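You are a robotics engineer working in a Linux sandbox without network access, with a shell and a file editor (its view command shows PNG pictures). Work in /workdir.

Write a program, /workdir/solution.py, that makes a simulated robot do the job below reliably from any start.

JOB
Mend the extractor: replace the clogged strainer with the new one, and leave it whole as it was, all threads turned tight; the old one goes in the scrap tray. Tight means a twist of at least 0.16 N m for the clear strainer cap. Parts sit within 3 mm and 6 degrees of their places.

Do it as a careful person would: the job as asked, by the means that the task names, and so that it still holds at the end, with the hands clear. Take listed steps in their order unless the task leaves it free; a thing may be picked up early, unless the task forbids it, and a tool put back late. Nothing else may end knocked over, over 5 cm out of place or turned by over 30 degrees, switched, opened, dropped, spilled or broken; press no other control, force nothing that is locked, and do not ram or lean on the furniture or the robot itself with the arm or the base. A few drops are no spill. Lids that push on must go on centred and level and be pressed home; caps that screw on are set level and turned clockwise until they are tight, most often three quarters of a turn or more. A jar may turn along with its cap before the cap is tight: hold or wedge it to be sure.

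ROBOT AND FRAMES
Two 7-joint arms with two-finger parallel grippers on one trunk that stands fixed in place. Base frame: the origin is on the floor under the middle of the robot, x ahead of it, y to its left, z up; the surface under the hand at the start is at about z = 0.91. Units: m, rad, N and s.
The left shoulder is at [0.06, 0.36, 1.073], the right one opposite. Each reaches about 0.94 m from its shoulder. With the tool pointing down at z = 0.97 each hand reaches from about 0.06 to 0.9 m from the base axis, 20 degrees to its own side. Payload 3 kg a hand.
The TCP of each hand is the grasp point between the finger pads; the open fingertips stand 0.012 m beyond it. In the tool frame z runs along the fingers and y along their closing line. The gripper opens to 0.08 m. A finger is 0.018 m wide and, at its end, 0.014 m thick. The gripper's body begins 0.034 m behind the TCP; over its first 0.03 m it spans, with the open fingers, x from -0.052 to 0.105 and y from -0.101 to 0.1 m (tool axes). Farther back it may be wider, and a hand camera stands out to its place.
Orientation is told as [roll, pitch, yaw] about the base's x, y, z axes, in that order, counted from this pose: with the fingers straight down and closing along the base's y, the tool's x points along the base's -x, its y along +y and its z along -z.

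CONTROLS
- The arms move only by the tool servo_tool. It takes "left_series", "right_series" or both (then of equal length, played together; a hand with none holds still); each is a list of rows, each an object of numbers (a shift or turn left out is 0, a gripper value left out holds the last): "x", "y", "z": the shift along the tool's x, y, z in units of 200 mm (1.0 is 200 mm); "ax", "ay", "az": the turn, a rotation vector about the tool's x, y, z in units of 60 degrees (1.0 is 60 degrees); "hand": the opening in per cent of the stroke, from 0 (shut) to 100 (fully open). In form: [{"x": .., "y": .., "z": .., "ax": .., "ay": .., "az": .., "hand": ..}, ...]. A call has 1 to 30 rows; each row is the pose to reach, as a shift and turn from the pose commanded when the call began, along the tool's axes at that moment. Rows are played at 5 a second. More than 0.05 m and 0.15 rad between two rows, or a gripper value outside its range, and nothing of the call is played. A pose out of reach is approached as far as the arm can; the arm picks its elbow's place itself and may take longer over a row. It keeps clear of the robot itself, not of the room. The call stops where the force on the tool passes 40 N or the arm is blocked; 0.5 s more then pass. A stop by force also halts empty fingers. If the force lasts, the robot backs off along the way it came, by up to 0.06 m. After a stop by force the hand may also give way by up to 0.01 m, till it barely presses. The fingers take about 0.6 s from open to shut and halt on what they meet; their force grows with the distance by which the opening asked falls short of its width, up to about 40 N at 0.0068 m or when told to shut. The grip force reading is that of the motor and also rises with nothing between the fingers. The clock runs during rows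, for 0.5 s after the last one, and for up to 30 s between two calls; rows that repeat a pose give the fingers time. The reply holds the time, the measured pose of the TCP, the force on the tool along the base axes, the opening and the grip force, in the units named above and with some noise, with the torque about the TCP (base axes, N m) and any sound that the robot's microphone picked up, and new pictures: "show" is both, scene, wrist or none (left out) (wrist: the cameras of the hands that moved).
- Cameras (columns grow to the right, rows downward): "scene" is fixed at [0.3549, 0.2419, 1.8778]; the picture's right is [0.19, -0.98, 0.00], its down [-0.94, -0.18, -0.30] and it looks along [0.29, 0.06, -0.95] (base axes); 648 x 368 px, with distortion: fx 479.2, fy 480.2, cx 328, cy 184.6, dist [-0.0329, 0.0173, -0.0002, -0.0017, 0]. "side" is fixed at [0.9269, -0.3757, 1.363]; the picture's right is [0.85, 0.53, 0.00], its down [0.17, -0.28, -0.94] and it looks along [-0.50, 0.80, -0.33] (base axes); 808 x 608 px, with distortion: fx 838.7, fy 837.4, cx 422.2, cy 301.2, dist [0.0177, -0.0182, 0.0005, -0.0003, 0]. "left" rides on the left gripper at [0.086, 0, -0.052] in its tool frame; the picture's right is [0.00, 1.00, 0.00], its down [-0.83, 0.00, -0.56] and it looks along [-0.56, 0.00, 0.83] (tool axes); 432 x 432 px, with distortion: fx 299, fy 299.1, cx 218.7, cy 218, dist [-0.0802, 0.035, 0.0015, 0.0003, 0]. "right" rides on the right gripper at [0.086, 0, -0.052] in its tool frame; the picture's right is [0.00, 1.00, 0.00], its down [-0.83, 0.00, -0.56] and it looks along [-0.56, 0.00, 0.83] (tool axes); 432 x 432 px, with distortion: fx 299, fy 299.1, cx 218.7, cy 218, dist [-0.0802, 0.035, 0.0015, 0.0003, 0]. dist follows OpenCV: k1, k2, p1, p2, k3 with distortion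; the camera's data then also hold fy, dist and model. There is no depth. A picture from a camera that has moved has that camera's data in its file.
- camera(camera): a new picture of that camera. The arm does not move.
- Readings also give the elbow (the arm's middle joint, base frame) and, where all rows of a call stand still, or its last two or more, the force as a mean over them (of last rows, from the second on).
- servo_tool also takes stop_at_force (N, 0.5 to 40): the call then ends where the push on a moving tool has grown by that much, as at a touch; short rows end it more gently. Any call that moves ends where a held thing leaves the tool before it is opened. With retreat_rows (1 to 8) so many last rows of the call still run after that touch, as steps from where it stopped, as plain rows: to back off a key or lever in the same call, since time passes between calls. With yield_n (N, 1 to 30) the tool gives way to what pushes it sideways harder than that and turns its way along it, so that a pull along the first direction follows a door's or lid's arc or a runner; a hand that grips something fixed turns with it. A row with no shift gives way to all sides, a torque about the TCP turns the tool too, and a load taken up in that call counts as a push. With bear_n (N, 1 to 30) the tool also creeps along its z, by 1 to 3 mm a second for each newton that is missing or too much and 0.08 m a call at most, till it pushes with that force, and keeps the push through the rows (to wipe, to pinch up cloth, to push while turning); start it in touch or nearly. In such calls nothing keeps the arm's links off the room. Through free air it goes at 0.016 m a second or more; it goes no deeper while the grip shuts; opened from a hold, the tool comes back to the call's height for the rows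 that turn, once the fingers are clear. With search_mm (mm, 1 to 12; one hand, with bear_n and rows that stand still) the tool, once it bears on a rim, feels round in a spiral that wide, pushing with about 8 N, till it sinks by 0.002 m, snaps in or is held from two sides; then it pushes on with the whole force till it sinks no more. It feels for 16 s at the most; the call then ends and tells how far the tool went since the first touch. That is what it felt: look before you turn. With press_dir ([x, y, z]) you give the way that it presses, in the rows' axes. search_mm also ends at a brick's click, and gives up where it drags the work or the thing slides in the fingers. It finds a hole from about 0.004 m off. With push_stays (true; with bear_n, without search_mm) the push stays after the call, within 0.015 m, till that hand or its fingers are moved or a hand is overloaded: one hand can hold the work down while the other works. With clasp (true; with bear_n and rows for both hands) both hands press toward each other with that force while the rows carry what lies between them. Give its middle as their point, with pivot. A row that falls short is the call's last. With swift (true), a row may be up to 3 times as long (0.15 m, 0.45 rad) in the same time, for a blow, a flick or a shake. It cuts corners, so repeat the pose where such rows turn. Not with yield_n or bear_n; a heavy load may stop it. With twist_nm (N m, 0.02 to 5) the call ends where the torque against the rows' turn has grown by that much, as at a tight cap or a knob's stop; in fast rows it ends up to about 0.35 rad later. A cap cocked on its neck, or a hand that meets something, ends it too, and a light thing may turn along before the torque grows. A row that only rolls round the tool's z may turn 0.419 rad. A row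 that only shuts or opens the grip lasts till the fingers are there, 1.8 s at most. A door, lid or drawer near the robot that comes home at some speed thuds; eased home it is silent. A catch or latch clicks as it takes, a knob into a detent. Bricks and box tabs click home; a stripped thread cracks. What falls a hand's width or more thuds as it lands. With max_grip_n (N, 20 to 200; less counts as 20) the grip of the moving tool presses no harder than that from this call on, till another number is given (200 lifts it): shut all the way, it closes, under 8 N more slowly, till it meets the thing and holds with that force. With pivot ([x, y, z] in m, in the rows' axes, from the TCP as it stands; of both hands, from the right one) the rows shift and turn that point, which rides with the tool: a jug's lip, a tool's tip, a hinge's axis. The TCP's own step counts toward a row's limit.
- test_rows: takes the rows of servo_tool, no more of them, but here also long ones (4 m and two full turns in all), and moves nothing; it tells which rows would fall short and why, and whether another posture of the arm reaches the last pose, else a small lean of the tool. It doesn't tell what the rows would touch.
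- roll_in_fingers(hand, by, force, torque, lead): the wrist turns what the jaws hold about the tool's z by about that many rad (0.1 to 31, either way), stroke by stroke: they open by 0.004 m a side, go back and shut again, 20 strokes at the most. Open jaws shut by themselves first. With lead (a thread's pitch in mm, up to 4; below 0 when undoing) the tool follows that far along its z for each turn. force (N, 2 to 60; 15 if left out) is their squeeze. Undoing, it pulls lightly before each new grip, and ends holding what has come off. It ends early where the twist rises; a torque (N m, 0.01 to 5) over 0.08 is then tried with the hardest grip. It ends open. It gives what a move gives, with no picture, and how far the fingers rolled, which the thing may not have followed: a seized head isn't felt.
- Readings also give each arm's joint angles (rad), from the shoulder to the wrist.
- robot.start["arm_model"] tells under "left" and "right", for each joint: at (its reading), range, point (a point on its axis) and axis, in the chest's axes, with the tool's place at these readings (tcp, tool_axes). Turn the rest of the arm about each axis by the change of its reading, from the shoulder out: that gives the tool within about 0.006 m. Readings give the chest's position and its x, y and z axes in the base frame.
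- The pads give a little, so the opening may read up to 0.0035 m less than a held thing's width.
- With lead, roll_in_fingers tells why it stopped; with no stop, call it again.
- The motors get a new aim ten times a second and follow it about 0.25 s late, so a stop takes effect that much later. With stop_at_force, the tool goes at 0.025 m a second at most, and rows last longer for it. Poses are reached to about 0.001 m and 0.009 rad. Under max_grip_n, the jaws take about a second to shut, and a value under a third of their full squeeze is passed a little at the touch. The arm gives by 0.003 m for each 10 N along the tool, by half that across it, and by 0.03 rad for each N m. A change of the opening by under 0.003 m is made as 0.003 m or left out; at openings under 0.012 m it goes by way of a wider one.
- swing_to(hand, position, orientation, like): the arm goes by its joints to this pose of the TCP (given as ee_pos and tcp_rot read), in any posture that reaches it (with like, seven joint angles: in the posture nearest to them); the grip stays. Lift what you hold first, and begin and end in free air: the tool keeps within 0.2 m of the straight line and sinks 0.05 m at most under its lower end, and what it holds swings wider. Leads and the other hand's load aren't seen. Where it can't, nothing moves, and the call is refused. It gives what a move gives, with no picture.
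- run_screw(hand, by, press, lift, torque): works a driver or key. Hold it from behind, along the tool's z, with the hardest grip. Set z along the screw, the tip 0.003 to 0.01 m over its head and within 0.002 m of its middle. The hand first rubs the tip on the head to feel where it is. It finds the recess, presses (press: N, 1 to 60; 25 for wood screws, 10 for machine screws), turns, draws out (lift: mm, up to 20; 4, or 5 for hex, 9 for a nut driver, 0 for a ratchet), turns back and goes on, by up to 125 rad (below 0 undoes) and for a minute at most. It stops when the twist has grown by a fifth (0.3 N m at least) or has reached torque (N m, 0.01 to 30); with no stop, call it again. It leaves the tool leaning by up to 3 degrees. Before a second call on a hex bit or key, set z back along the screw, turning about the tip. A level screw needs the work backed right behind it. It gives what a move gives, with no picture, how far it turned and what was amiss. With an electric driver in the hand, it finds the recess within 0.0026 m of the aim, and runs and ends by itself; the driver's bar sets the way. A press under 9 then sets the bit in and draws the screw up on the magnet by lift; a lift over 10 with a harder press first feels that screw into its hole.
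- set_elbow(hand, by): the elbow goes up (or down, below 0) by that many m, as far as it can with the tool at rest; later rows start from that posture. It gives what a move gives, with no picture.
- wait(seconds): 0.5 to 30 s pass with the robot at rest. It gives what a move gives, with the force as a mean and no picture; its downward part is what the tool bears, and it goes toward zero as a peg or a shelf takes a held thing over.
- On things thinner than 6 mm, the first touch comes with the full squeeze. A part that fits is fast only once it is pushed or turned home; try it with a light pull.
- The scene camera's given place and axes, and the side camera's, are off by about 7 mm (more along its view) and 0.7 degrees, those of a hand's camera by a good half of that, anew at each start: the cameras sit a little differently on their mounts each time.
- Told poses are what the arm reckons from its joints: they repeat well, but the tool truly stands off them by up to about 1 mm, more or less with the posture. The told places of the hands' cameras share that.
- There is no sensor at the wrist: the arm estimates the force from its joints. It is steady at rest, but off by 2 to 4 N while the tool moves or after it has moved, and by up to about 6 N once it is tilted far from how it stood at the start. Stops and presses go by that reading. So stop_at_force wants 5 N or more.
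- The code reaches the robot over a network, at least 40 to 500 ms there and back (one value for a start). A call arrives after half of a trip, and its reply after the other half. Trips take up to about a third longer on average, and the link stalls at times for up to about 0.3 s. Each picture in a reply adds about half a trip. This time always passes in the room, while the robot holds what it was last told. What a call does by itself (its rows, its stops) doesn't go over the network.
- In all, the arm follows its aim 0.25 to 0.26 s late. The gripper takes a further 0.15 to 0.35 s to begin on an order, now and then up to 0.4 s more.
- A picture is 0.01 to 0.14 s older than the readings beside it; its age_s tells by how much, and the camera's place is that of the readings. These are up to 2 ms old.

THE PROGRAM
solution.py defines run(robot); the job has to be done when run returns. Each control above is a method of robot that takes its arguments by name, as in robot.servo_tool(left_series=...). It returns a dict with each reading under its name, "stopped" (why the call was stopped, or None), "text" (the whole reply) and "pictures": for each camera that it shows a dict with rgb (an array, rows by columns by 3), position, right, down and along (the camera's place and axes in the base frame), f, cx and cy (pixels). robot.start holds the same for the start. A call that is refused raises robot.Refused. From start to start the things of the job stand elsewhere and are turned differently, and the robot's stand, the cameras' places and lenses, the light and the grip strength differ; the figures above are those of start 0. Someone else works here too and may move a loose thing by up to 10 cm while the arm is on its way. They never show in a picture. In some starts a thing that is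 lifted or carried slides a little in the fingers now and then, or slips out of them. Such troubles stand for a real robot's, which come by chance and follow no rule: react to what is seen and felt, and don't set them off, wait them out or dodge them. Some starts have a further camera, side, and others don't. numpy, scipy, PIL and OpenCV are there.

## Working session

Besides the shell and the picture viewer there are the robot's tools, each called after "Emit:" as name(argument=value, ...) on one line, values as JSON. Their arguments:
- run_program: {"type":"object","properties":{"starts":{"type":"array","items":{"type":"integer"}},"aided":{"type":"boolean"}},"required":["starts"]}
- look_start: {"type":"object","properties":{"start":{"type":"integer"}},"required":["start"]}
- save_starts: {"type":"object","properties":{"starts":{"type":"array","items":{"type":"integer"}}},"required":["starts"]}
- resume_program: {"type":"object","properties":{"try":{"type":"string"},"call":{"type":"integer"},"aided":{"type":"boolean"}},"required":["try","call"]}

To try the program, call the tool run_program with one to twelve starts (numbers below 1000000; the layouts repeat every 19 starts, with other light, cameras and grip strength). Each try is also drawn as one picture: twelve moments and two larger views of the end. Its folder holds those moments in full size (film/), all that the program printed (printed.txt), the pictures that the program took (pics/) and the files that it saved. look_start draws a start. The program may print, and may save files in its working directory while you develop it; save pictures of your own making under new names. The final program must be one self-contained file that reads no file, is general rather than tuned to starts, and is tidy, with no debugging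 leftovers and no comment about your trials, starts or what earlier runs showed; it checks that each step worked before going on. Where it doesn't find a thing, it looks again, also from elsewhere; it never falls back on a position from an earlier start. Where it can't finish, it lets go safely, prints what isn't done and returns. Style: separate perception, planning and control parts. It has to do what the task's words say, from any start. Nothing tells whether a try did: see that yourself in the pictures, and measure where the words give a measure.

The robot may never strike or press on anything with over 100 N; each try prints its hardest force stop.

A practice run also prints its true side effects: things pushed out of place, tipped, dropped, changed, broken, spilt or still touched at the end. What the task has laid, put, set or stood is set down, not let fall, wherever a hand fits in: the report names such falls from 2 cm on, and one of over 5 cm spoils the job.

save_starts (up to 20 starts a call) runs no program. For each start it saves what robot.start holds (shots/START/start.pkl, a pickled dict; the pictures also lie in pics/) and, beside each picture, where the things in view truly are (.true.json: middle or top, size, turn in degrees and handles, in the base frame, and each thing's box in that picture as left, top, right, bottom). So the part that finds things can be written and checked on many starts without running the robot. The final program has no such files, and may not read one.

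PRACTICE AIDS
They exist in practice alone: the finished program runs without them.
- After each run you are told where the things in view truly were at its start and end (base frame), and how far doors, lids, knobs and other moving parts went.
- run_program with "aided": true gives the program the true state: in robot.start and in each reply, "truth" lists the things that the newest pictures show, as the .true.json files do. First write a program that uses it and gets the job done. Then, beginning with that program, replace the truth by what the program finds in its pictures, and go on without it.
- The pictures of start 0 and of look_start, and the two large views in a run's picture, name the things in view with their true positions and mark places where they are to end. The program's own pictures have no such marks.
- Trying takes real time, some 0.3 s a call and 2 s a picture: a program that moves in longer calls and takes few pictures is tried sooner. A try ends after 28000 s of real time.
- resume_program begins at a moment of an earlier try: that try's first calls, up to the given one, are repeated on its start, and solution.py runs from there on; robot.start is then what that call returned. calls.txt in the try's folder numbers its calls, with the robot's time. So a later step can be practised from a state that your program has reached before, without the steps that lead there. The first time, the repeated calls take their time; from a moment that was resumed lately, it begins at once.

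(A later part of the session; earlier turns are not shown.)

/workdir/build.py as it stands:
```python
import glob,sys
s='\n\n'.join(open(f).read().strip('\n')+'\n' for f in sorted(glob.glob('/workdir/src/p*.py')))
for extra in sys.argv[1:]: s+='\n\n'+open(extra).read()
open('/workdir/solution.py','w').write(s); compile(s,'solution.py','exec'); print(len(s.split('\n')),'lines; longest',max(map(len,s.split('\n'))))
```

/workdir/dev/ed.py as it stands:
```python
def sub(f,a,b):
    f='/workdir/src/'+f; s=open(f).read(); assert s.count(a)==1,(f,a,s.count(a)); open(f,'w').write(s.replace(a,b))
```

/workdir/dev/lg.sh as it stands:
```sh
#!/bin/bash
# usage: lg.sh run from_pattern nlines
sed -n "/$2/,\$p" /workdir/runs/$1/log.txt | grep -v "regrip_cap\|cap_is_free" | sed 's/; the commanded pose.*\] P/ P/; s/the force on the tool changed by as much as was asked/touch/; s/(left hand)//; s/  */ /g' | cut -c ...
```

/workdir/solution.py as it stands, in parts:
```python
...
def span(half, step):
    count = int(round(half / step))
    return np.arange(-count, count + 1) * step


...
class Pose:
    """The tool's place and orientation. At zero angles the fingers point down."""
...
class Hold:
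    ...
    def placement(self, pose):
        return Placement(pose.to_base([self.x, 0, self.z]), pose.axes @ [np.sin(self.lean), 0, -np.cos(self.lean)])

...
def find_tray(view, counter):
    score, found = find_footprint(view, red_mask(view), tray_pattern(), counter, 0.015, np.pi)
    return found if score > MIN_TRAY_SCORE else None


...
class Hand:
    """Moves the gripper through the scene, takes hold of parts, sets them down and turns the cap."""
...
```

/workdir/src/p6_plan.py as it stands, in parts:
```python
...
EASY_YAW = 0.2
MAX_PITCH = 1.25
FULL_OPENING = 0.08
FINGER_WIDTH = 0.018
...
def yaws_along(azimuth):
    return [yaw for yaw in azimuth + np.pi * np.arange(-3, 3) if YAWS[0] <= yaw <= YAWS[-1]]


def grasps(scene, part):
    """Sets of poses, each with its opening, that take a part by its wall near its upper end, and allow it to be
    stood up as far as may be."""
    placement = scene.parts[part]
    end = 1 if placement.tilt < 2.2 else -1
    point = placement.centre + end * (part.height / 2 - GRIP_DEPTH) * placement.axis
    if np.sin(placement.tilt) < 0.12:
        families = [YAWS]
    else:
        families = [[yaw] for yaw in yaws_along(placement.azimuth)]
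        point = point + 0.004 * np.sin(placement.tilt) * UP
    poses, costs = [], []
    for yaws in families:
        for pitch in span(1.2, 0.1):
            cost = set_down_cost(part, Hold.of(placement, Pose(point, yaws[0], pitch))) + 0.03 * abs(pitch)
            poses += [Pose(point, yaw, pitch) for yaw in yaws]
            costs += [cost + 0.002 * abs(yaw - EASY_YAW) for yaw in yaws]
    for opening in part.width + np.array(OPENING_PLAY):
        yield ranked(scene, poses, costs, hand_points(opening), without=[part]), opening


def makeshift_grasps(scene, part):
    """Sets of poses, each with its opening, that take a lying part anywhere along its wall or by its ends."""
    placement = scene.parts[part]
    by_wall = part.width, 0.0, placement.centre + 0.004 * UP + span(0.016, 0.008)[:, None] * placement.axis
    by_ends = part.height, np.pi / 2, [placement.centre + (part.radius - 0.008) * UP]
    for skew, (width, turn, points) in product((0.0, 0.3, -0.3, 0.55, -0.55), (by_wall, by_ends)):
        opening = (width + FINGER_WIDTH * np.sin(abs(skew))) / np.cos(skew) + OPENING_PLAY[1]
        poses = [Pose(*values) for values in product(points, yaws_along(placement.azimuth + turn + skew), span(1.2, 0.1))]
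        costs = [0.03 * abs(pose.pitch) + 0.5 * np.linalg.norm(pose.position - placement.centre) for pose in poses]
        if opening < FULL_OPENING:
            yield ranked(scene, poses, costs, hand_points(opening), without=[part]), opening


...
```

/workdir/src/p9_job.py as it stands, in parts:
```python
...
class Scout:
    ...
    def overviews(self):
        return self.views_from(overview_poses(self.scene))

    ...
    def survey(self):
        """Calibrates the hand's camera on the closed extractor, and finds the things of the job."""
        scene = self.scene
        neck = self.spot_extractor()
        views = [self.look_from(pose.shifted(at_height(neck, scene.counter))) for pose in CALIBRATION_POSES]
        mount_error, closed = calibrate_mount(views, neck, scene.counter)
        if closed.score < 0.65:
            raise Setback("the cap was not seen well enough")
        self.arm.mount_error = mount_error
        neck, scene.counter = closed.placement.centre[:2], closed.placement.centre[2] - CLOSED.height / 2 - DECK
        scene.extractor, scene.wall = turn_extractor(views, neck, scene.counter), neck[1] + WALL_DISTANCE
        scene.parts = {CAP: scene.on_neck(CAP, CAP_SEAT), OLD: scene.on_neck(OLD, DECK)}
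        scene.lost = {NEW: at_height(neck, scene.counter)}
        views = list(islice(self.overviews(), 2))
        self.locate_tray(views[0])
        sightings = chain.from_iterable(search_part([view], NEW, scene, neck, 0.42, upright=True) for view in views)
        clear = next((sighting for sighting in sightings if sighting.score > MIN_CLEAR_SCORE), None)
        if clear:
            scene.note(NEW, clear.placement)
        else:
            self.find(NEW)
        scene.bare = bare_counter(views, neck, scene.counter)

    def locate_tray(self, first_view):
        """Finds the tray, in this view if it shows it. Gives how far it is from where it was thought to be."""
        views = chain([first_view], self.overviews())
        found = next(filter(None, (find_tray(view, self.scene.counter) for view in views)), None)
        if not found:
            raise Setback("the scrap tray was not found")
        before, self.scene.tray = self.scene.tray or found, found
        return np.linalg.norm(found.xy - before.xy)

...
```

```bash
cd /workdir; dev/lg.sh 027_start318 find_ex 75 200
```

```text
 337.3 find_extractor -> Footprint(xy=array([0.7292, 0.3899]), yaw=np.float64(1.528)) (1s)
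 337.3 find_tray -> Footprint(xy=array([0.6761, 0.2356]), yaw=np.float64(1.899)) (0s)
 352.5 search_part new strainer -> [2: S(0.79 [0.6273 0.3428 0.9244] tilt 90 az -124) S(0.74 [0.6273 0.3428 0.9245] tilt 90 az 56)] (24s)
 352.5 first_reached -> None | P([0.6394 0.2906 1.0277] y1.80 p-0.25) w 0.0801 F [ 0.9 -1.6 -0.6] Tz -0.07 (0s)
 352.5 first_reached -> None | P([0.6394 0.2906 1.0277] y1.80 p-0.25) w 0.0801 F [ 0.9 -1.6 -0.6] Tz -0.07 (0s)
 352.5 first_reached -> None | P([0.6394 0.2906 1.0277] y1.80 p-0.25) w 0.0801 F [ 0.9 -1.6 -0.6] Tz -0.07 (14s)
 352.5 first_reached -> None | P([0.6394 0.2906 1.0277] y1.80 p-0.25) w 0.0801 F [ 0.9 -1.6 -0.6] Tz -0.07 (0s)
 352.5 first_reached -> P([0.6183 0.3296 0.9284] y1.27 p-0.20) | P([0.6394 0.2906 1.0277] y1.80 p-0.25) w 0.0801 F [ 0.9 -1.6 -0.6] Tz -0.07 (0s)
 352.5 free_spots new strainer -> [8: [0.5897 0.4837] [0.7497 0.3077]] (0s)
 381.7 fit_near new strainer -> S(0.87 [0.6276 0.3435 0.9238] tilt 90 az -124) (0s)
 383.8 fit_near new strainer -> S(0.82 [0.6276 0.3434 0.9243] tilt 90 az -124) (0s)
 392.5 fit_near new strainer -> S(0.80 [0.6274 0.3434 0.9243] tilt 90 az -124) (0s)
 395.9 grip new strainer -> None | P([0.6187 0.3302 0.9279] y1.27 p-0.20) w 0.0260 F [ 0.9 -0.5 0.4] Tz -0.06 hold -0.0142 0.0066 1.374 foot -0.0143 (3s)
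 399.7 lift -> None | P([0.6184 0.3301 0.9615] y1.27 p-0.20) w 0.0260 F [ 0. -0.5 -1.2] Tz -0.09 hold -0.0142 0.0066 1.374 foot 0.0193 (4s)
 408.6 stop stopped in row 20 : touch P([0.5736 0.2783 0.9277] y0.47 p-0.20) [1.4 0.1 1.4]
 411.5 release -> None | P([0.5736 0.278 0.9828] y0.47 p-0.20) w 0.0499 F [ 1.4 -2. -0.7] Tz -0.03 (2s)
 411.5 let_go_below -> None | P([0.5736 0.278 0.9828] y0.47 p-0.20) w 0.0499 F [ 1.4 -2. -0.7] Tz -0.03 (8s)
 411.5 shift new strainer -> None | P([0.5736 0.278 0.9828] y0.47 p-0.20) w 0.0499 F [ 1.4 -2. -0.7] Tz -0.03 (21s)
 413.6 recover -> None | P([0.5736 0.2781 0.9825] y0.47 p-0.20) w 0.0499 F [ 1.4 -1.9 -0.7] Tz -0.03 (1s)
 417.4 find_extractor -> Footprint(xy=array([0.7292, 0.3893]), yaw=np.float64(1.546)) (1s)
 417.4 find_tray -> Footprint(xy=array([0.6764, 0.2357]), yaw=np.float64(1.899)) (0s)
 430.3 search_part new strainer -> [4: S(0.82 [0.5964 0.2896 0.9243] tilt 90 az -151) S(0.78 [0.5964 0.2896 0.9244] tilt 90 az -151)] (23s)
 430.3 first_reached -> P([0.5816 0.2813 0.9283] y0.51 p-0.40) | P([0.5624 0.2767 1.0378] y0.30 p-0.00) w 0.0799 F [-0.4 -1. -0.7] Tz -0.01 (12s)
 455.3 fit_near new strainer -> S(0.85 [0.5968 0.2898 0.9237] tilt 90 az -151) (0s)
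 457.4 fit_near new strainer -> S(0.80 [0.5969 0.2898 0.924 ] tilt 90 az -151) (0s)
 466.0 fit_near new strainer -> S(0.72 [0.5977 0.2905 0.9246] tilt 90 az -151) (0s)
 469.7 grip new strainer -> None | P([0.582 0.2818 0.9277] y0.52 p-0.40) w 0.0260 F [-0.5 -0.9 0.7] Tz -0.07 hold -0.0142 0.0100 1.174 foot -0.0146 (3s)
 473.5 lift -> None | P([0.5825 0.2816 0.962 ] y0.52 p-0.40) w 0.0260 F [ 0. -3.3 -1.7] Tz -0.03 hold -0.0142 0.0100 1.174 foot 0.0197 (5s)
 473.5 free_spots new strainer -> [8: [0.5897 0.4837] [0.5937 0.3197]] (0s)
 473.5 set_down_poses new strainer -> [32: P([0.5908 0.3175 0.9555] y-2.50 p1.17) P([0.5875 0.4807 0.9555] y-2.20 p1.17)] (1s)
 473.5 first_reached -> P([0.5908 0.3175 0.9555] y-2.50 p1.17) | P([0.5825 0.2816 0.962 ] y0.52 p-0.40) w 0.0260 F [ 0. -3.3 -1.7] Tz -0.03 hold -0.0142 0.0100 1.174 foot 0.0197 (1s)
 483.0 fit_held new strainer -> S(0.70 [0.5926 0.3184 0.972 ] tilt 1 az 84) (1s)
 483.0 check_hold -> view | P([0.5904 0.3176 0.9899] y-2.50 p1.17) w 0.0260 F [ 0.8 -2.1 0.6] Tz 0.11 hold -0.0156 0.0090 1.187 foot 0.0334 (2s)
 491.2 stop stopped in row 20 : touch P([0.5924 0.318 0.9564] y-2.49 p1.19) [ 0.8 -2.1 2.8]
 491.2 lower -> -0.0001 | P([0.5924 0.318 0.9564] y-2.49 p1.19) w 0.0260 F [ 0.8 -2.1 2.8] Tz 0.15 hold -0.0156 0.0090 1.187 foot -0.0001 (23s)
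 492.8 fit_near new strainer -> S(0.89 [0.5956 0.3194 0.9384] tilt 1 az 80) (0s)
 494.5 release -> None | P([0.5919 0.3186 1.0114] y-2.49 p1.19) w 0.0499 F [ 0.9 -1.7 -0.3] Tz 0.12 (3s)
 494.5 fit_near new strainer -> S(0.90 [0.5952 0.319 0.9386] tilt 1 az 89) (0s)
 497.0 recover -> None | P([0.592 0.3184 1.0112] y-2.49 p1.19) w 0.0499 F [ 0.9 -1.8 -0.4] Tz 0.11 (1s)
 504.6 find_extractor -> Footprint(xy=array([0.7291, 0.3917]), yaw=np.float64(1.6)) (1s)
 504.6 find_tray -> Footprint(xy=array([0.6765, 0.2357]), yaw=np.float64(1.899)) (0s)
 518.7 search_part new strainer -> [2: S(0.85 [0.5954 0.3196 0.9387] tilt 0 az -154) S(0.78 [0.5954 0.3196 0.939 ] tilt 180 az 2)] (21s)
 518.7 first_reached -> P([0.5954 0.3196 0.9557] y-0.10 p0.00) | P([0.601 0.2939 1.0379] y1.80 p0.00) w 0.0799 F [-0.3 -0.8 0.8] Tz 0.00 (11s)
 546.6 fit_near new strainer -> S(0.87 [0.5958 0.3194 0.9377] tilt 0 az -162) (0s)
 548.8 fit_near new strainer -> S(0.85 [0.5958 0.3195 0.9379] tilt 0 az -167) (0s)
 555.3 fit_near new strainer -> S(0.78 [0.5955 0.3197 0.9388] tilt 0 az -169) (0s)
 559.2 grip new strainer -> None | P([0.5958 0.3195 0.9548] y-0.10 p0.00) w 0.0268 F [-0.1 0. 2.9] Tz 0.03 hold -0.0000 0.0169 0.004 foot -0.0007 (3s)
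 562.9 lift -> None | P([0.5952 0.3195 0.9886] y-0.10 p0.00) w 0.0268 F [0.1 0. 0.4] Tz -0.07 hold -0.0000 0.0169 0.004 foot 0.0331 (4s)
 573.0 fit_held new strainer -> S(0.70 [0.7314 0.3909 1.0732] tilt 1 az 3) (1s)
 573.0 check_hold -> view | P([0.7312 0.391 1.0901] y0.19 p0.01) w 0.0268 F [ 1. -2.5 -2.6] Tz -0.16 hold -0.0000 0.0169 0.004 foot 0.1346 (2s)
 573.0 fit_near flange -> S(0.85 [0.7295 0.3918 0.9905] tilt 0 az 35) (0s)
 576.5 fit_held new strainer -> S(0.72 [0.7293 0.3917 1.0482] tilt 1 az 30) (1s)
 576.5 check_hold -> view | P([0.7292 0.3922 1.0649] y0.21 p0.00) w 0.0266 F [ 0.2 -0.9 1.6] Tz -0.04 hold -0.0000 0.0169 0.004 foot 0.1094 (2s)
 584.5 stop stopped in row 20 : touch P([0.73 0.3918 1.0301] y0.20 p0.01) [ 2.3 -0.7 1.7]
 584.5 lower -> -0.0004 | P([0.73 0.3918 1.0301] y0.20 p0.01) w 0.0266 F [ 2.3 -0.7 1.7] Tz 0.07 hold -0.0000 0.0169 0.004 foot 0.0746 (13s)
 586.2 fit_near new strainer -> S(0.56 [0.7299 0.3912 1.0133] tilt 0 az 41) (0s)
 587.8 release -> None | P([0.7295 0.3919 1.0847] y0.20 p0.01) w 0.0506 F [ 1.4 -0.2 -0.2] Tz -0.08 (3s)
 587.8 fit_near new strainer -> S(0.71 [0.729 0.3909 1.0133] tilt 0 az 150) (0s)
 587.8 first_reached -> P([0.8091 0.2778 0.9496] y2.00 p0.00) | P([0.7295 0.3919 1.0847] y0.20 p0.01) w 0.0506 F [ 1.4 -0.2 -0.2] Tz -0.08 (1s)
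 594.9 fit_near cap -> S(0.81 [0.8086 0.2754 0.9355] tilt 0 az 117) (0s)
 597.0 fit_near cap -> S(0.82 [0.8087 0.2754 0.9359] tilt 0 az 17) (0s)
 605.7 fit_near cap -> S(0.82 [0.8087 0.2752 0.936 ] tilt 0 az -15) (0s)
 609.1 grip cap -> None | P([0.8084 0.2756 0.9493] y2.00 p0.00) w 0.0499 F [ 0.4 -0.6 1.6] Tz -0.01 hold 0.0003 0.0134 0.000 foot 0.0003 (3s)
 612.9 lift -> None | P([0.8081 0.2756 0.9832] y2.00 p-0.00) w 0.0499 F [ 0.5 -1.3 1.3] Tz -0.06 hold 0.0003 0.0134 0.000 foot 0.0342 (4s)
 623.6 fit_held cap -> S(0.64 [0.7294 0.3923 1.0889] tilt 0 az 37) (1s)
 623.6 check_hold -> view | P([0.7303 0.393 1.1022] y1.50 p0.01) w 0.0499 F [ 1.1 -1.3 1.1] Tz 0.08 hold 0.0003 0.0134 0.000 foot 0.1532 (1s)
 623.6 fit_near flange -> S(0.73 [0.7294 0.3918 0.9892] tilt 0 az 88) (0s)
 627.7 fit_held cap -> S(0.59 [0.7287 0.3918 1.062 ] tilt 1 az -20) (1s)
 627.7 check_hold -> view | P([0.7293 0.392 1.0751] y1.50 p-0.00) w 0.0499 F [0.2 0.2 0.4] Tz 0.01 hold 0.0003 0.0134 0.000 foot 0.1261 (2s)
 634.5 stop stopped in row 19 : touch P([0.7298 0.3916 1.0427] y1.50 p0.01) [ 2.2 -0.5 2.1]
 634.5 lower -> 0.0007 | P([0.7298 0.3916 1.0427] y1.50 p0.01) w 0.0499 F [ 2.2 -0.5 2.1] Tz 0.01 hold 0.0003 0.0134 0.000 foot 0.0937 (14s)
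 640.2 start_thread -> None | P([0.7296 0.3924 1.0408] y-1.20 p0.00) w 0.0499 F [1.2 4.2 4.4] Tz 0.00 hold 0.0003 0.0134 0.000 foot 0.0918 (9s)
 753.2 stop stopped in row 23 : the torque grew by the amount asked P([0.7297 0.3921 1.0351] y-0.28 p0.00) [ 0.6 -2.2 -1.5]
0.14 0.46 0.63 755.7 nip_up -> True | P([0.7297 0.3921 1.0351] y-0.28 p0.00) w 0.0499 F [ 0.6 -2.6 -1.5] Tz 0.63 hold 0.0000 0.0140 0.000 foot 0.0855 (4s)
 757.3 fit_near cap -> S(0.53 [0.7294 0.3918 1.0211] tilt 0 az -107) (0s)
```

```bash
cd /workdir; cat > /tmp/e.py <<'E'
import sys; sys.path.insert(0,'dev')
from ed import sub
sub('p6_plan.py','''        poses = [Pose(*values) for values in product(points, yaws_along(placement.azimuth + turn + skew), span(1.2, 0.1))]
''','''        yaws = yaws_along(placement.azimuth + turn + skew)
        poses = [Pose(point, yaw, pitch) for point, yaw, pitch in product(points, yaws, PITCHES)]
''')
sub('p6_plan.py','for pitch in span(1.2, 0.1):','for pitch in PITCHES:')
sub('p6_plan.py','MAX_PITCH = 1.25\n','PITCHES = span(1.2, 0.1)\nMAX_PITCH = 1.25\n')
sub('p9_job.py','self.locate_tray(views[0])','self.locate_tray(*views)')
sub('p9_job.py','''    def locate_tray(self, first_view):
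        """Finds the tray, in this view if it shows it. Gives how far it is from where it was thought to be."""
        views = chain([first_view], self.overviews())
        found = next(filter(None, (find_tray(view, self.scene.counter) for view in views)), None)
''','''    def locate_tray(self, *views):
        """Finds the tray, in these views if they show it. Gives how far it is from where it was thought to be."""
        views = chain(views, self.overviews())
        found = next(filter(None, (find_tray(view, self.scene.counter) for view in views)), None)
''')
E
python3 /tmp/e.py; awk 'length>120{print FILENAME": "FNR}' src/*.py; python3 build.py; python3 -m pyflakes solution.py 2>&1 | head; python3 build.py dev/trace.py
```

```text
1748 lines; longest 120
python3.13: No module named pyflakes
1803 lines; longest 235
```

Emit:
run_program(starts=[401,402,403,404,405,406,407,408,409,410])

```text
start 401: the program ran to its end; ended at 559 s after 222 calls; force stops 0; side effects: none; picture: runs/028_start401/film.png
truly, at the start (base frame, m): strainer middle [0.482, 0.391, 0.938], turned -5.0 degrees; clear strainer cap middle [0.63, 0.392, 1.02], turned -90.0 degrees; clogged strainer middle [0.63, 0.392, 1.013], turned -90.0 degrees; scrap top [0.645, 0.255, 0.914], turned -90.0 degrees; scrap tray middle [0.645, 0.255, 0.922], turned -90.0 degrees; dirty beaker middle [0.78, -0.09, 0.946], turned -30.0 degrees; extractor middle [0.63, 0.435, 0.964], turned -90.0 degrees
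truly, at the end (base frame, m): strainer middle [0.63, 0.393, 1.013], turned 0.0 degrees; clear strainer cap middle [0.63, 0.392, 1.02], turned -41.0 degrees; clogged strainer middle [0.642, 0.253, 0.942], turned -85.0 degrees; scrap top [0.645, 0.255, 0.914], turned -90.0 degrees; extractor middle [0.63, 0.435, 0.964], turned -90.0 degrees; scrap tray middle [0.645, 0.255, 0.922], turned -90.0 degrees; kitchen scale tare button middle [0.914, 0.365, 0.929], slid to -0.0 (shut 0.0, open 0.002); medium measuring cylinder middle [0.95, 0.18, 1.01], turned -90.0 degrees; top wide drawer middle [0.672, 0.225, 0.752], slid to 0.0 (shut 0.0, open 0.42); kitchen scale middle [1.0, 0.42, 0.919], turned -90.0 degrees
truly, parts that move: kitchen scale tare button slides from 0 (shut) to 2 (open) mm: -0 at the start, -0 to -0 on the way, -0 at the end; middle wide drawer slides from 0 (shut) to 420 (open) mm: 0 at the start, 0 to 0 on the way, 0 at the end; top wide drawer slides from 0 (shut) to 420 (open) mm: 0 at the start, 0 to 0 on the way, 0 at the end
The extractor is mended.

start 402: the program ran to its end; ended at 717 s after 313 calls; force stops 0; side effects: none; picture: runs/028_start402/film.png
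truly, at the start (base frame, m): strainer middle [0.701, 0.129, 0.938], turned -168.0 degrees; clear strainer cap middle [0.78, 0.392, 1.02], turned -90.0 degrees; clogged strainer middle [0.78, 0.392, 1.013], turned -90.0 degrees; scrap top [0.772, 0.262, 0.914], turned 141.0 degrees
truly, at the end (base frame, m): strainer middle [0.78, 0.392, 1.013], turned -169.0 degrees; clear strainer cap middle [0.78, 0.392, 1.021], turned 2.0 degrees; clogged strainer middle [0.772, 0.258, 0.942], turned -85.0 degrees; scrap top [0.772, 0.262, 0.914], turned 141.0 degrees; extractor middle [0.78, 0.435, 0.964], turned -90.0 degrees; scrap tray middle [0.772, 0.262, 0.922], turned 141.0 degrees; medium measuring cylinder middle [1.1, 0.18, 1.01], turned -90.0 degrees; top wide drawer middle [0.822, 0.225, 0.752], slid to 0.0 (shut 0.0, open 0.42)
truly, parts that move: kitchen scale tare button slides from 0 (shut) to 2 (open) mm: -0 at the start, -0 to -0 on the way, -0 at the end; top wide drawer slides from 0 (shut) to 420 (open) mm: 0 at the start, 0 to 0 on the way, 0 at the end; middle wide drawer slides from 0 (shut) to 420 (open) mm: 0 at the start, 0 to 0 on the way, 0 at the end
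Setback: the cap is not where it was.
The extractor is mended.

start 403: the program ran to its end; ended at 542 s after 279 calls; force stops 0; side effects: none; picture: runs/028_start403/film.png
truly, at the start (base frame, m): strainer middle [0.584, 0.279, 0.938], turned 154.0 degrees; clear strainer cap middle [0.73, 0.392, 1.02], turned -90.0 degrees; clogged strainer middle [0.73, 0.392, 1.013], turned -90.0 degrees; scrap top [0.708, 0.274, 0.914], turned -88.0 degrees; scrap tray middle [0.708, 0.274, 0.922], turned -88.0 degrees
truly, at the end (base frame, m): strainer middle [0.73, 0.392, 1.013], turned 158.0 degrees; clear strainer cap middle [0.729, 0.392, 1.02], turned -40.0 degrees; clogged strainer middle [0.705, 0.272, 0.942], turned -86.0 degrees; scrap top [0.708, 0.274, 0.914], turned -88.0 degrees; extractor middle [0.73, 0.435, 0.964], turned -91.0 degrees; scrap tray middle [0.708, 0.274, 0.922], turned -88.0 degrees; kitchen scale tare button middle [1.014, 0.365, 0.929], slid to -0.0 (shut 0.0, open 0.002); medium measuring cylinder middle [1.05, 0.18, 1.01], turned -90.0 degrees; top wide drawer middle [0.772, 0.225, 0.752], slid to 0.0 (shut 0.0, open 0.42); kitchen scale middle [1.1, 0.42, 0.919], turned -90.0 degrees
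truly, parts that move: kitchen scale tare button slides from 0 (shut) to 2 (open) mm: -0 at the start, -0 to -0 on the way, -0 at the end; top wide drawer slides from 0 (shut) to 420 (open) mm: 0 at the start, 0 to 0 on the way, 0 at the end; middle wide drawer slides from 0 (shut) to 420 (open) mm: 0 at the start, 0 to 0 on the way, 0 at the end
The extractor is mended.

start 404: the program ran to its end; ended at 558 s after 282 calls; force stops 0; side effects: none; picture: runs/028_start404/film.png
truly, at the start (base frame, m): strainer middle [0.602, 0.133, 0.938], turned -169.0 degrees; clear strainer cap middle [0.73, 0.392, 1.02], turned -90.0 degrees; clogged strainer middle [0.73, 0.392, 1.013], turned -90.0 degrees; scrap top [0.706, 0.223, 0.914], turned 16.0 degrees; extractor middle [0.73, 0.435, 0.964], turned -90.0 degrees
truly, at the end (base frame, m): strainer middle [0.731, 0.392, 1.013], turned -169.0 degrees; clear strainer cap middle [0.73, 0.392, 1.02], turned -43.0 degrees; clogged strainer middle [0.701, 0.222, 0.942], turned -131.0 degrees; scrap top [0.706, 0.223, 0.914], turned 16.0 degrees; extractor middle [0.73, 0.435, 0.964], turned -90.0 degrees; scrap tray middle [0.706, 0.223, 0.922], turned 16.0 degrees; kitchen scale tare button middle [1.014, 0.365, 0.929], slid to -0.0 (shut 0.0, open 0.002); medium measuring cylinder middle [1.05, 0.18, 1.01], turned -90.0 degrees; top wide drawer middle [0.771, 0.225, 0.752], slid to 0.0 (shut 0.0, open 0.42); kitchen scale middle [1.1, 0.42, 0.919], turned -90.0 degrees
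truly, parts that move: kitchen scale tare button slides from 0 (shut) to 2 (open) mm: -0 at the start, -0 to -0 on the way, -0 at the end; top wide drawer slides from 0 (shut) to 420 (open) mm: 0 at the start, 0 to 0 on the way, 0 at the end; middle wide drawer slides from 0 (shut) to 420 (open) mm: 0 at the start, 0 to 0 on the way, 0 at the end
The extractor is mended.

start 405: the program ran to its end; ended at 533 s after 228 calls; force stops 0; side effects: none; picture: runs/028_start405/film.png
truly, at the start (base frame, m): strainer middle [0.568, 0.268, 0.938], turned 11.0 degrees; clear strainer cap middle [0.68, 0.442, 1.02], turned -90.0 degrees; clogged strainer middle [0.68, 0.442, 1.013], turned -90.0 degrees; scrap top [0.67, 0.286, 0.914], turned -141.0 degrees; extractor middle [0.68, 0.485, 0.964], turned -90.0 degrees; scrap tray middle [0.67, 0.286, 0.922], turned -141.0 degrees; dirty beaker middle [0.83, -0.04, 0.946], turned -30.0 degrees
truly, at the end (base frame, m): strainer middle [0.681, 0.442, 1.013], turned 11.0 degrees; clear strainer cap middle [0.68, 0.442, 1.02], turned -42.0 degrees; clogged strainer middle [0.666, 0.285, 0.942], turned -148.0 degrees; scrap top [0.67, 0.286, 0.914], turned -141.0 degrees; extractor middle [0.68, 0.485, 0.964], turned -90.0 degrees; scrap tray middle [0.67, 0.286, 0.922], turned -141.0 degrees; medium measuring cylinder middle [1.0, 0.23, 1.01], turned -90.0 degrees; top wide drawer middle [0.722, 0.275, 0.752], slid to 0.0 (shut 0.0, open 0.42); kitchen scale middle [1.05, 0.47, 0.919], turned -90.0 degrees
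truly, parts that move: kitchen scale tare button slides from 0 (shut) to 2 (open) mm: -0 at the start, -0 to -0 on the way, -0 at the end; top wide drawer slides from 0 (shut) to 420 (open) mm: 0 at the start, 0 to 0 on the way, 0 at the end; middle wide drawer slides from 0 (shut) to 420 (open) mm: 0 at the start, 0 to 0 on the way, 0 at the end
The extractor is mended.

start 406: the program ran to its end; ended at 528 s after 219 calls; force stops 0; side effects: none; picture: runs/028_start406/film.png
truly, at the start (base frame, m): strainer middle [0.524, 0.306, 0.938], turned -30.0 degrees; clear strainer cap middle [0.63, 0.392, 1.02], turned -90.0 degrees; clogged strainer middle [0.63, 0.392, 1.013], turned -90.0 degrees; scrap top [0.645, 0.255, 0.914], turned -90.0 degrees; extractor middle [0.63, 0.435, 0.964], turned -90.0 degrees; scrap tray middle [0.645, 0.255, 0.922], turned -90.0 degrees
truly, at the end (base frame, m): strainer middle [0.63, 0.391, 1.013], turned -23.0 degrees; clear strainer cap middle [0.63, 0.392, 1.02], turned -38.0 degrees; clogged strainer middle [0.645, 0.254, 0.942], turned 172.0 degrees; scrap top [0.645, 0.255, 0.914], turned -90.0 degrees; extractor middle [0.63, 0.435, 0.964], turned -90.0 degrees; scrap tray middle [0.645, 0.255, 0.922], turned -90.0 degrees; kitchen scale tare button middle [0.914, 0.365, 0.929], slid to -0.0 (shut 0.0, open 0.002); medium measuring cylinder middle [0.95, 0.18, 1.01], turned -90.0 degrees; top wide drawer middle [0.672, 0.225, 0.752], slid to 0.0 (shut 0.0, open 0.42); kitchen scale middle [1.0, 0.42, 0.919], turned -90.0 degrees
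truly, parts that move: kitchen scale tare button slides from 0 (shut) to 2 (open) mm: -0 at the start, -0 to -0 on the way, -0 at the end; middle wide drawer slides from 0 (shut) to 420 (open) mm: 0 at the start, 0 to 0 on the way, 0 at the end; top wide drawer slides from 0 (shut) to 420 (open) mm: 0 at the start, 0 to 0 on the way, 0 at the end
The extractor is mended.

start 407: the program ran to its end; ended at 507 s after 238 calls; force stops 0; side effects: none; picture: runs/028_start407/film.png
truly, at the start (base frame, m): strainer middle [0.628, 0.35, 0.938], turned -93.0 degrees; clear strainer cap middle [0.73, 0.392, 1.02], turned -90.0 degrees; clogged strainer middle [0.73, 0.392, 1.013], turned -90.0 degrees; scrap top [0.669, 0.19, 0.914], turned -44.0 degrees; scrap tray middle [0.669, 0.19, 0.922], turned -44.0 degrees
truly, at the end (base frame, m): strainer middle [0.729, 0.392, 1.013], turned -91.0 degrees; clear strainer cap middle [0.729, 0.392, 1.02], turned -43.0 degrees; clogged strainer middle [0.666, 0.188, 0.942], turned -131.0 degrees; scrap top [0.669, 0.19, 0.914], turned -44.0 degrees; extractor middle [0.73, 0.435, 0.964], turned -90.0 degrees; scrap tray middle [0.669, 0.19, 0.922], turned -44.0 degrees; kitchen scale tare button middle [1.014, 0.365, 0.929], slid to -0.0 (shut 0.0, open 0.002); medium measuring cylinder middle [1.05, 0.18, 1.01], turned -90.0 degrees; top wide drawer middle [0.771, 0.225, 0.752], slid to 0.0 (shut 0.0, open 0.42); kitchen scale middle [1.1, 0.42, 0.919], turned -90.0 degrees
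truly, parts that move: kitchen scale tare button slides from 0 (shut) to 2 (open) mm: -0 at the start, -0 to -0 on the way, -0 at the end; top wide drawer slides from 0 (shut) to 420 (open) mm: 0 at the start, 0 to 0 on the way, 0 at the end; middle wide drawer slides from 0 (shut) to 420 (open) mm: 0 at the start, 0 to 0 on the way, 0 at the end
The extractor is mended.

start 408: the program ran to its end; ended at 464 s after 230 calls; force stops 0; side effects: none; picture: runs/028_start408/film.png
truly, at the start (base frame, m): strainer middle [0.563, 0.304, 0.938], turned -124.0 degrees; clear strainer cap middle [0.68, 0.442, 1.02], turned -90.0 degrees; clogged strainer middle [0.68, 0.442, 1.013], turned -90.0 degrees; scrap top [0.661, 0.31, 0.914], turned -105.0 degrees; extractor middle [0.68, 0.485, 0.964], turned -90.0 degrees; scrap tray middle [0.661, 0.31, 0.922], turned -105.0 degrees
truly, at the end (base frame, m): strainer middle [0.681, 0.441, 1.013], turned -126.0 degrees; clear strainer cap middle [0.68, 0.442, 1.02], turned -38.0 degrees; clogged strainer middle [0.661, 0.306, 0.942], turned -91.0 degrees; scrap top [0.661, 0.31, 0.914], turned -105.0 degrees; extractor middle [0.68, 0.485, 0.964], turned -90.0 degrees; scrap tray middle [0.661, 0.31, 0.922], turned -105.0 degrees; kitchen scale tare button middle [0.964, 0.415, 0.929], slid to -0.0 (shut 0.0, open 0.002); top wide drawer middle [0.722, 0.275, 0.752], slid to 0.0 (shut 0.0, open 0.42); kitchen scale middle [1.05, 0.47, 0.919], turned -90.0 degrees
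truly, parts that move: kitchen scale tare button slides from 0 (shut) to 2 (open) mm: -0 at the start, -0 to -0 on the way, -0 at the end; top wide drawer slides from 0 (shut) to 420 (open) mm: 0 at the start, 0 to 0 on the way, 0 at the end; middle wide drawer slides from 0 (shut) to 420 (open) mm: 0 at the start, 0 to 0 on the way, 0 at the end
The extractor is mended.

start 409: the program ran to its end; ended at 505 s after 218 calls; force stops 0; side effects: none; picture: runs/028_start409/film.png
truly, at the start (base frame, m): strainer middle [0.515, 0.299, 0.938], turned -125.0 degrees; clear strainer cap middle [0.63, 0.442, 1.02], turned -90.0 degrees; clogged strainer middle [0.63, 0.442, 1.013], turned -90.0 degrees; scrap top [0.645, 0.305, 0.914], turned -90.0 degrees; extractor middle [0.63, 0.485, 0.964], turned -90.0 degrees; scrap tray middle [0.645, 0.305, 0.922], turned -90.0 degrees
truly, at the end (base frame, m): strainer middle [0.63, 0.443, 1.013], turned -125.0 degrees; clear strainer cap middle [0.63, 0.442, 1.02], turned -37.0 degrees; clogged strainer middle [0.643, 0.306, 0.942], turned -91.0 degrees; scrap top [0.645, 0.305, 0.914], turned -90.0 degrees; extractor middle [0.63, 0.485, 0.964], turned -90.0 degrees; scrap tray middle [0.645, 0.305, 0.922], turned -90.0 degrees; kitchen scale tare button middle [0.914, 0.415, 0.929], slid to -0.0 (shut 0.0, open 0.002); medium measuring cylinder middle [0.95, 0.23, 1.01], turned -90.0 degrees; top wide drawer middle [0.672, 0.275, 0.752], slid to 0.0 (shut 0.0, open 0.42); kitchen scale middle [1.0, 0.47, 0.919], turned -90.0 degrees
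truly, parts that move: kitchen scale tare button slides from 0 (shut) to 2 (open) mm: -0 at the start, -0 to -0 on the way, -0 at the end; top wide drawer slides from 0 (shut) to 420 (open) mm: 0 at the start, 0 to 0 on the way, 0 at the end; middle wide drawer slides from 0 (shut) to 420 (open) mm: 0 at the start, 0 to 0 on the way, 0 at the end
The extractor is mended.

start 410: the program ran to its end; ended at 474 s after 223 calls; force stops 0; side effects: none; picture: runs/028_start410/film.png
truly, at the start (base frame, m): strainer middle [0.622, 0.25, 0.938], turned -68.0 degrees; clear strainer cap middle [0.73, 0.392, 1.02], turned -90.0 degrees; clogged strainer middle [0.73, 0.392, 1.013], turned -90.0 degrees; scrap top [0.73, 0.256, 0.914], turned 46.0 degrees
truly, at the end (base frame, m): strainer middle [0.728, 0.391, 1.013], turned -74.0 degrees; clear strainer cap middle [0.729, 0.391, 1.02], turned -40.0 degrees; clogged strainer middle [0.728, 0.253, 0.942], turned -87.0 degrees; scrap top [0.73, 0.256, 0.914], turned 46.0 degrees; extractor middle [0.729, 0.434, 0.964], turned -90.0 degrees; scrap tray middle [0.73, 0.256, 0.922], turned 46.0 degrees; kitchen scale tare button middle [1.014, 0.365, 0.929], slid to -0.0 (shut 0.0, open 0.002); medium measuring cylinder middle [1.05, 0.18, 1.01], turned -90.0 degrees; top wide drawer middle [0.772, 0.225, 0.752], slid to 0.0 (shut 0.0, open 0.42); kitchen scale middle [1.1, 0.42, 0.919], turned -90.0 degrees
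truly, parts that move: kitchen scale tare button slides from 0 (shut) to 2 (open) mm: -0 at the start, -0 to -0 on the way, -0 at the end; top wide drawer slides from 0 (shut) to 420 (open) mm: 0 at the start, 0 to 0 on the way, 0 at the end; middle wide drawer slides from 0 (shut) to 420 (open) mm: 0 at the start, 0 to 0 on the way, 0 at the end
The extractor is mended.
```

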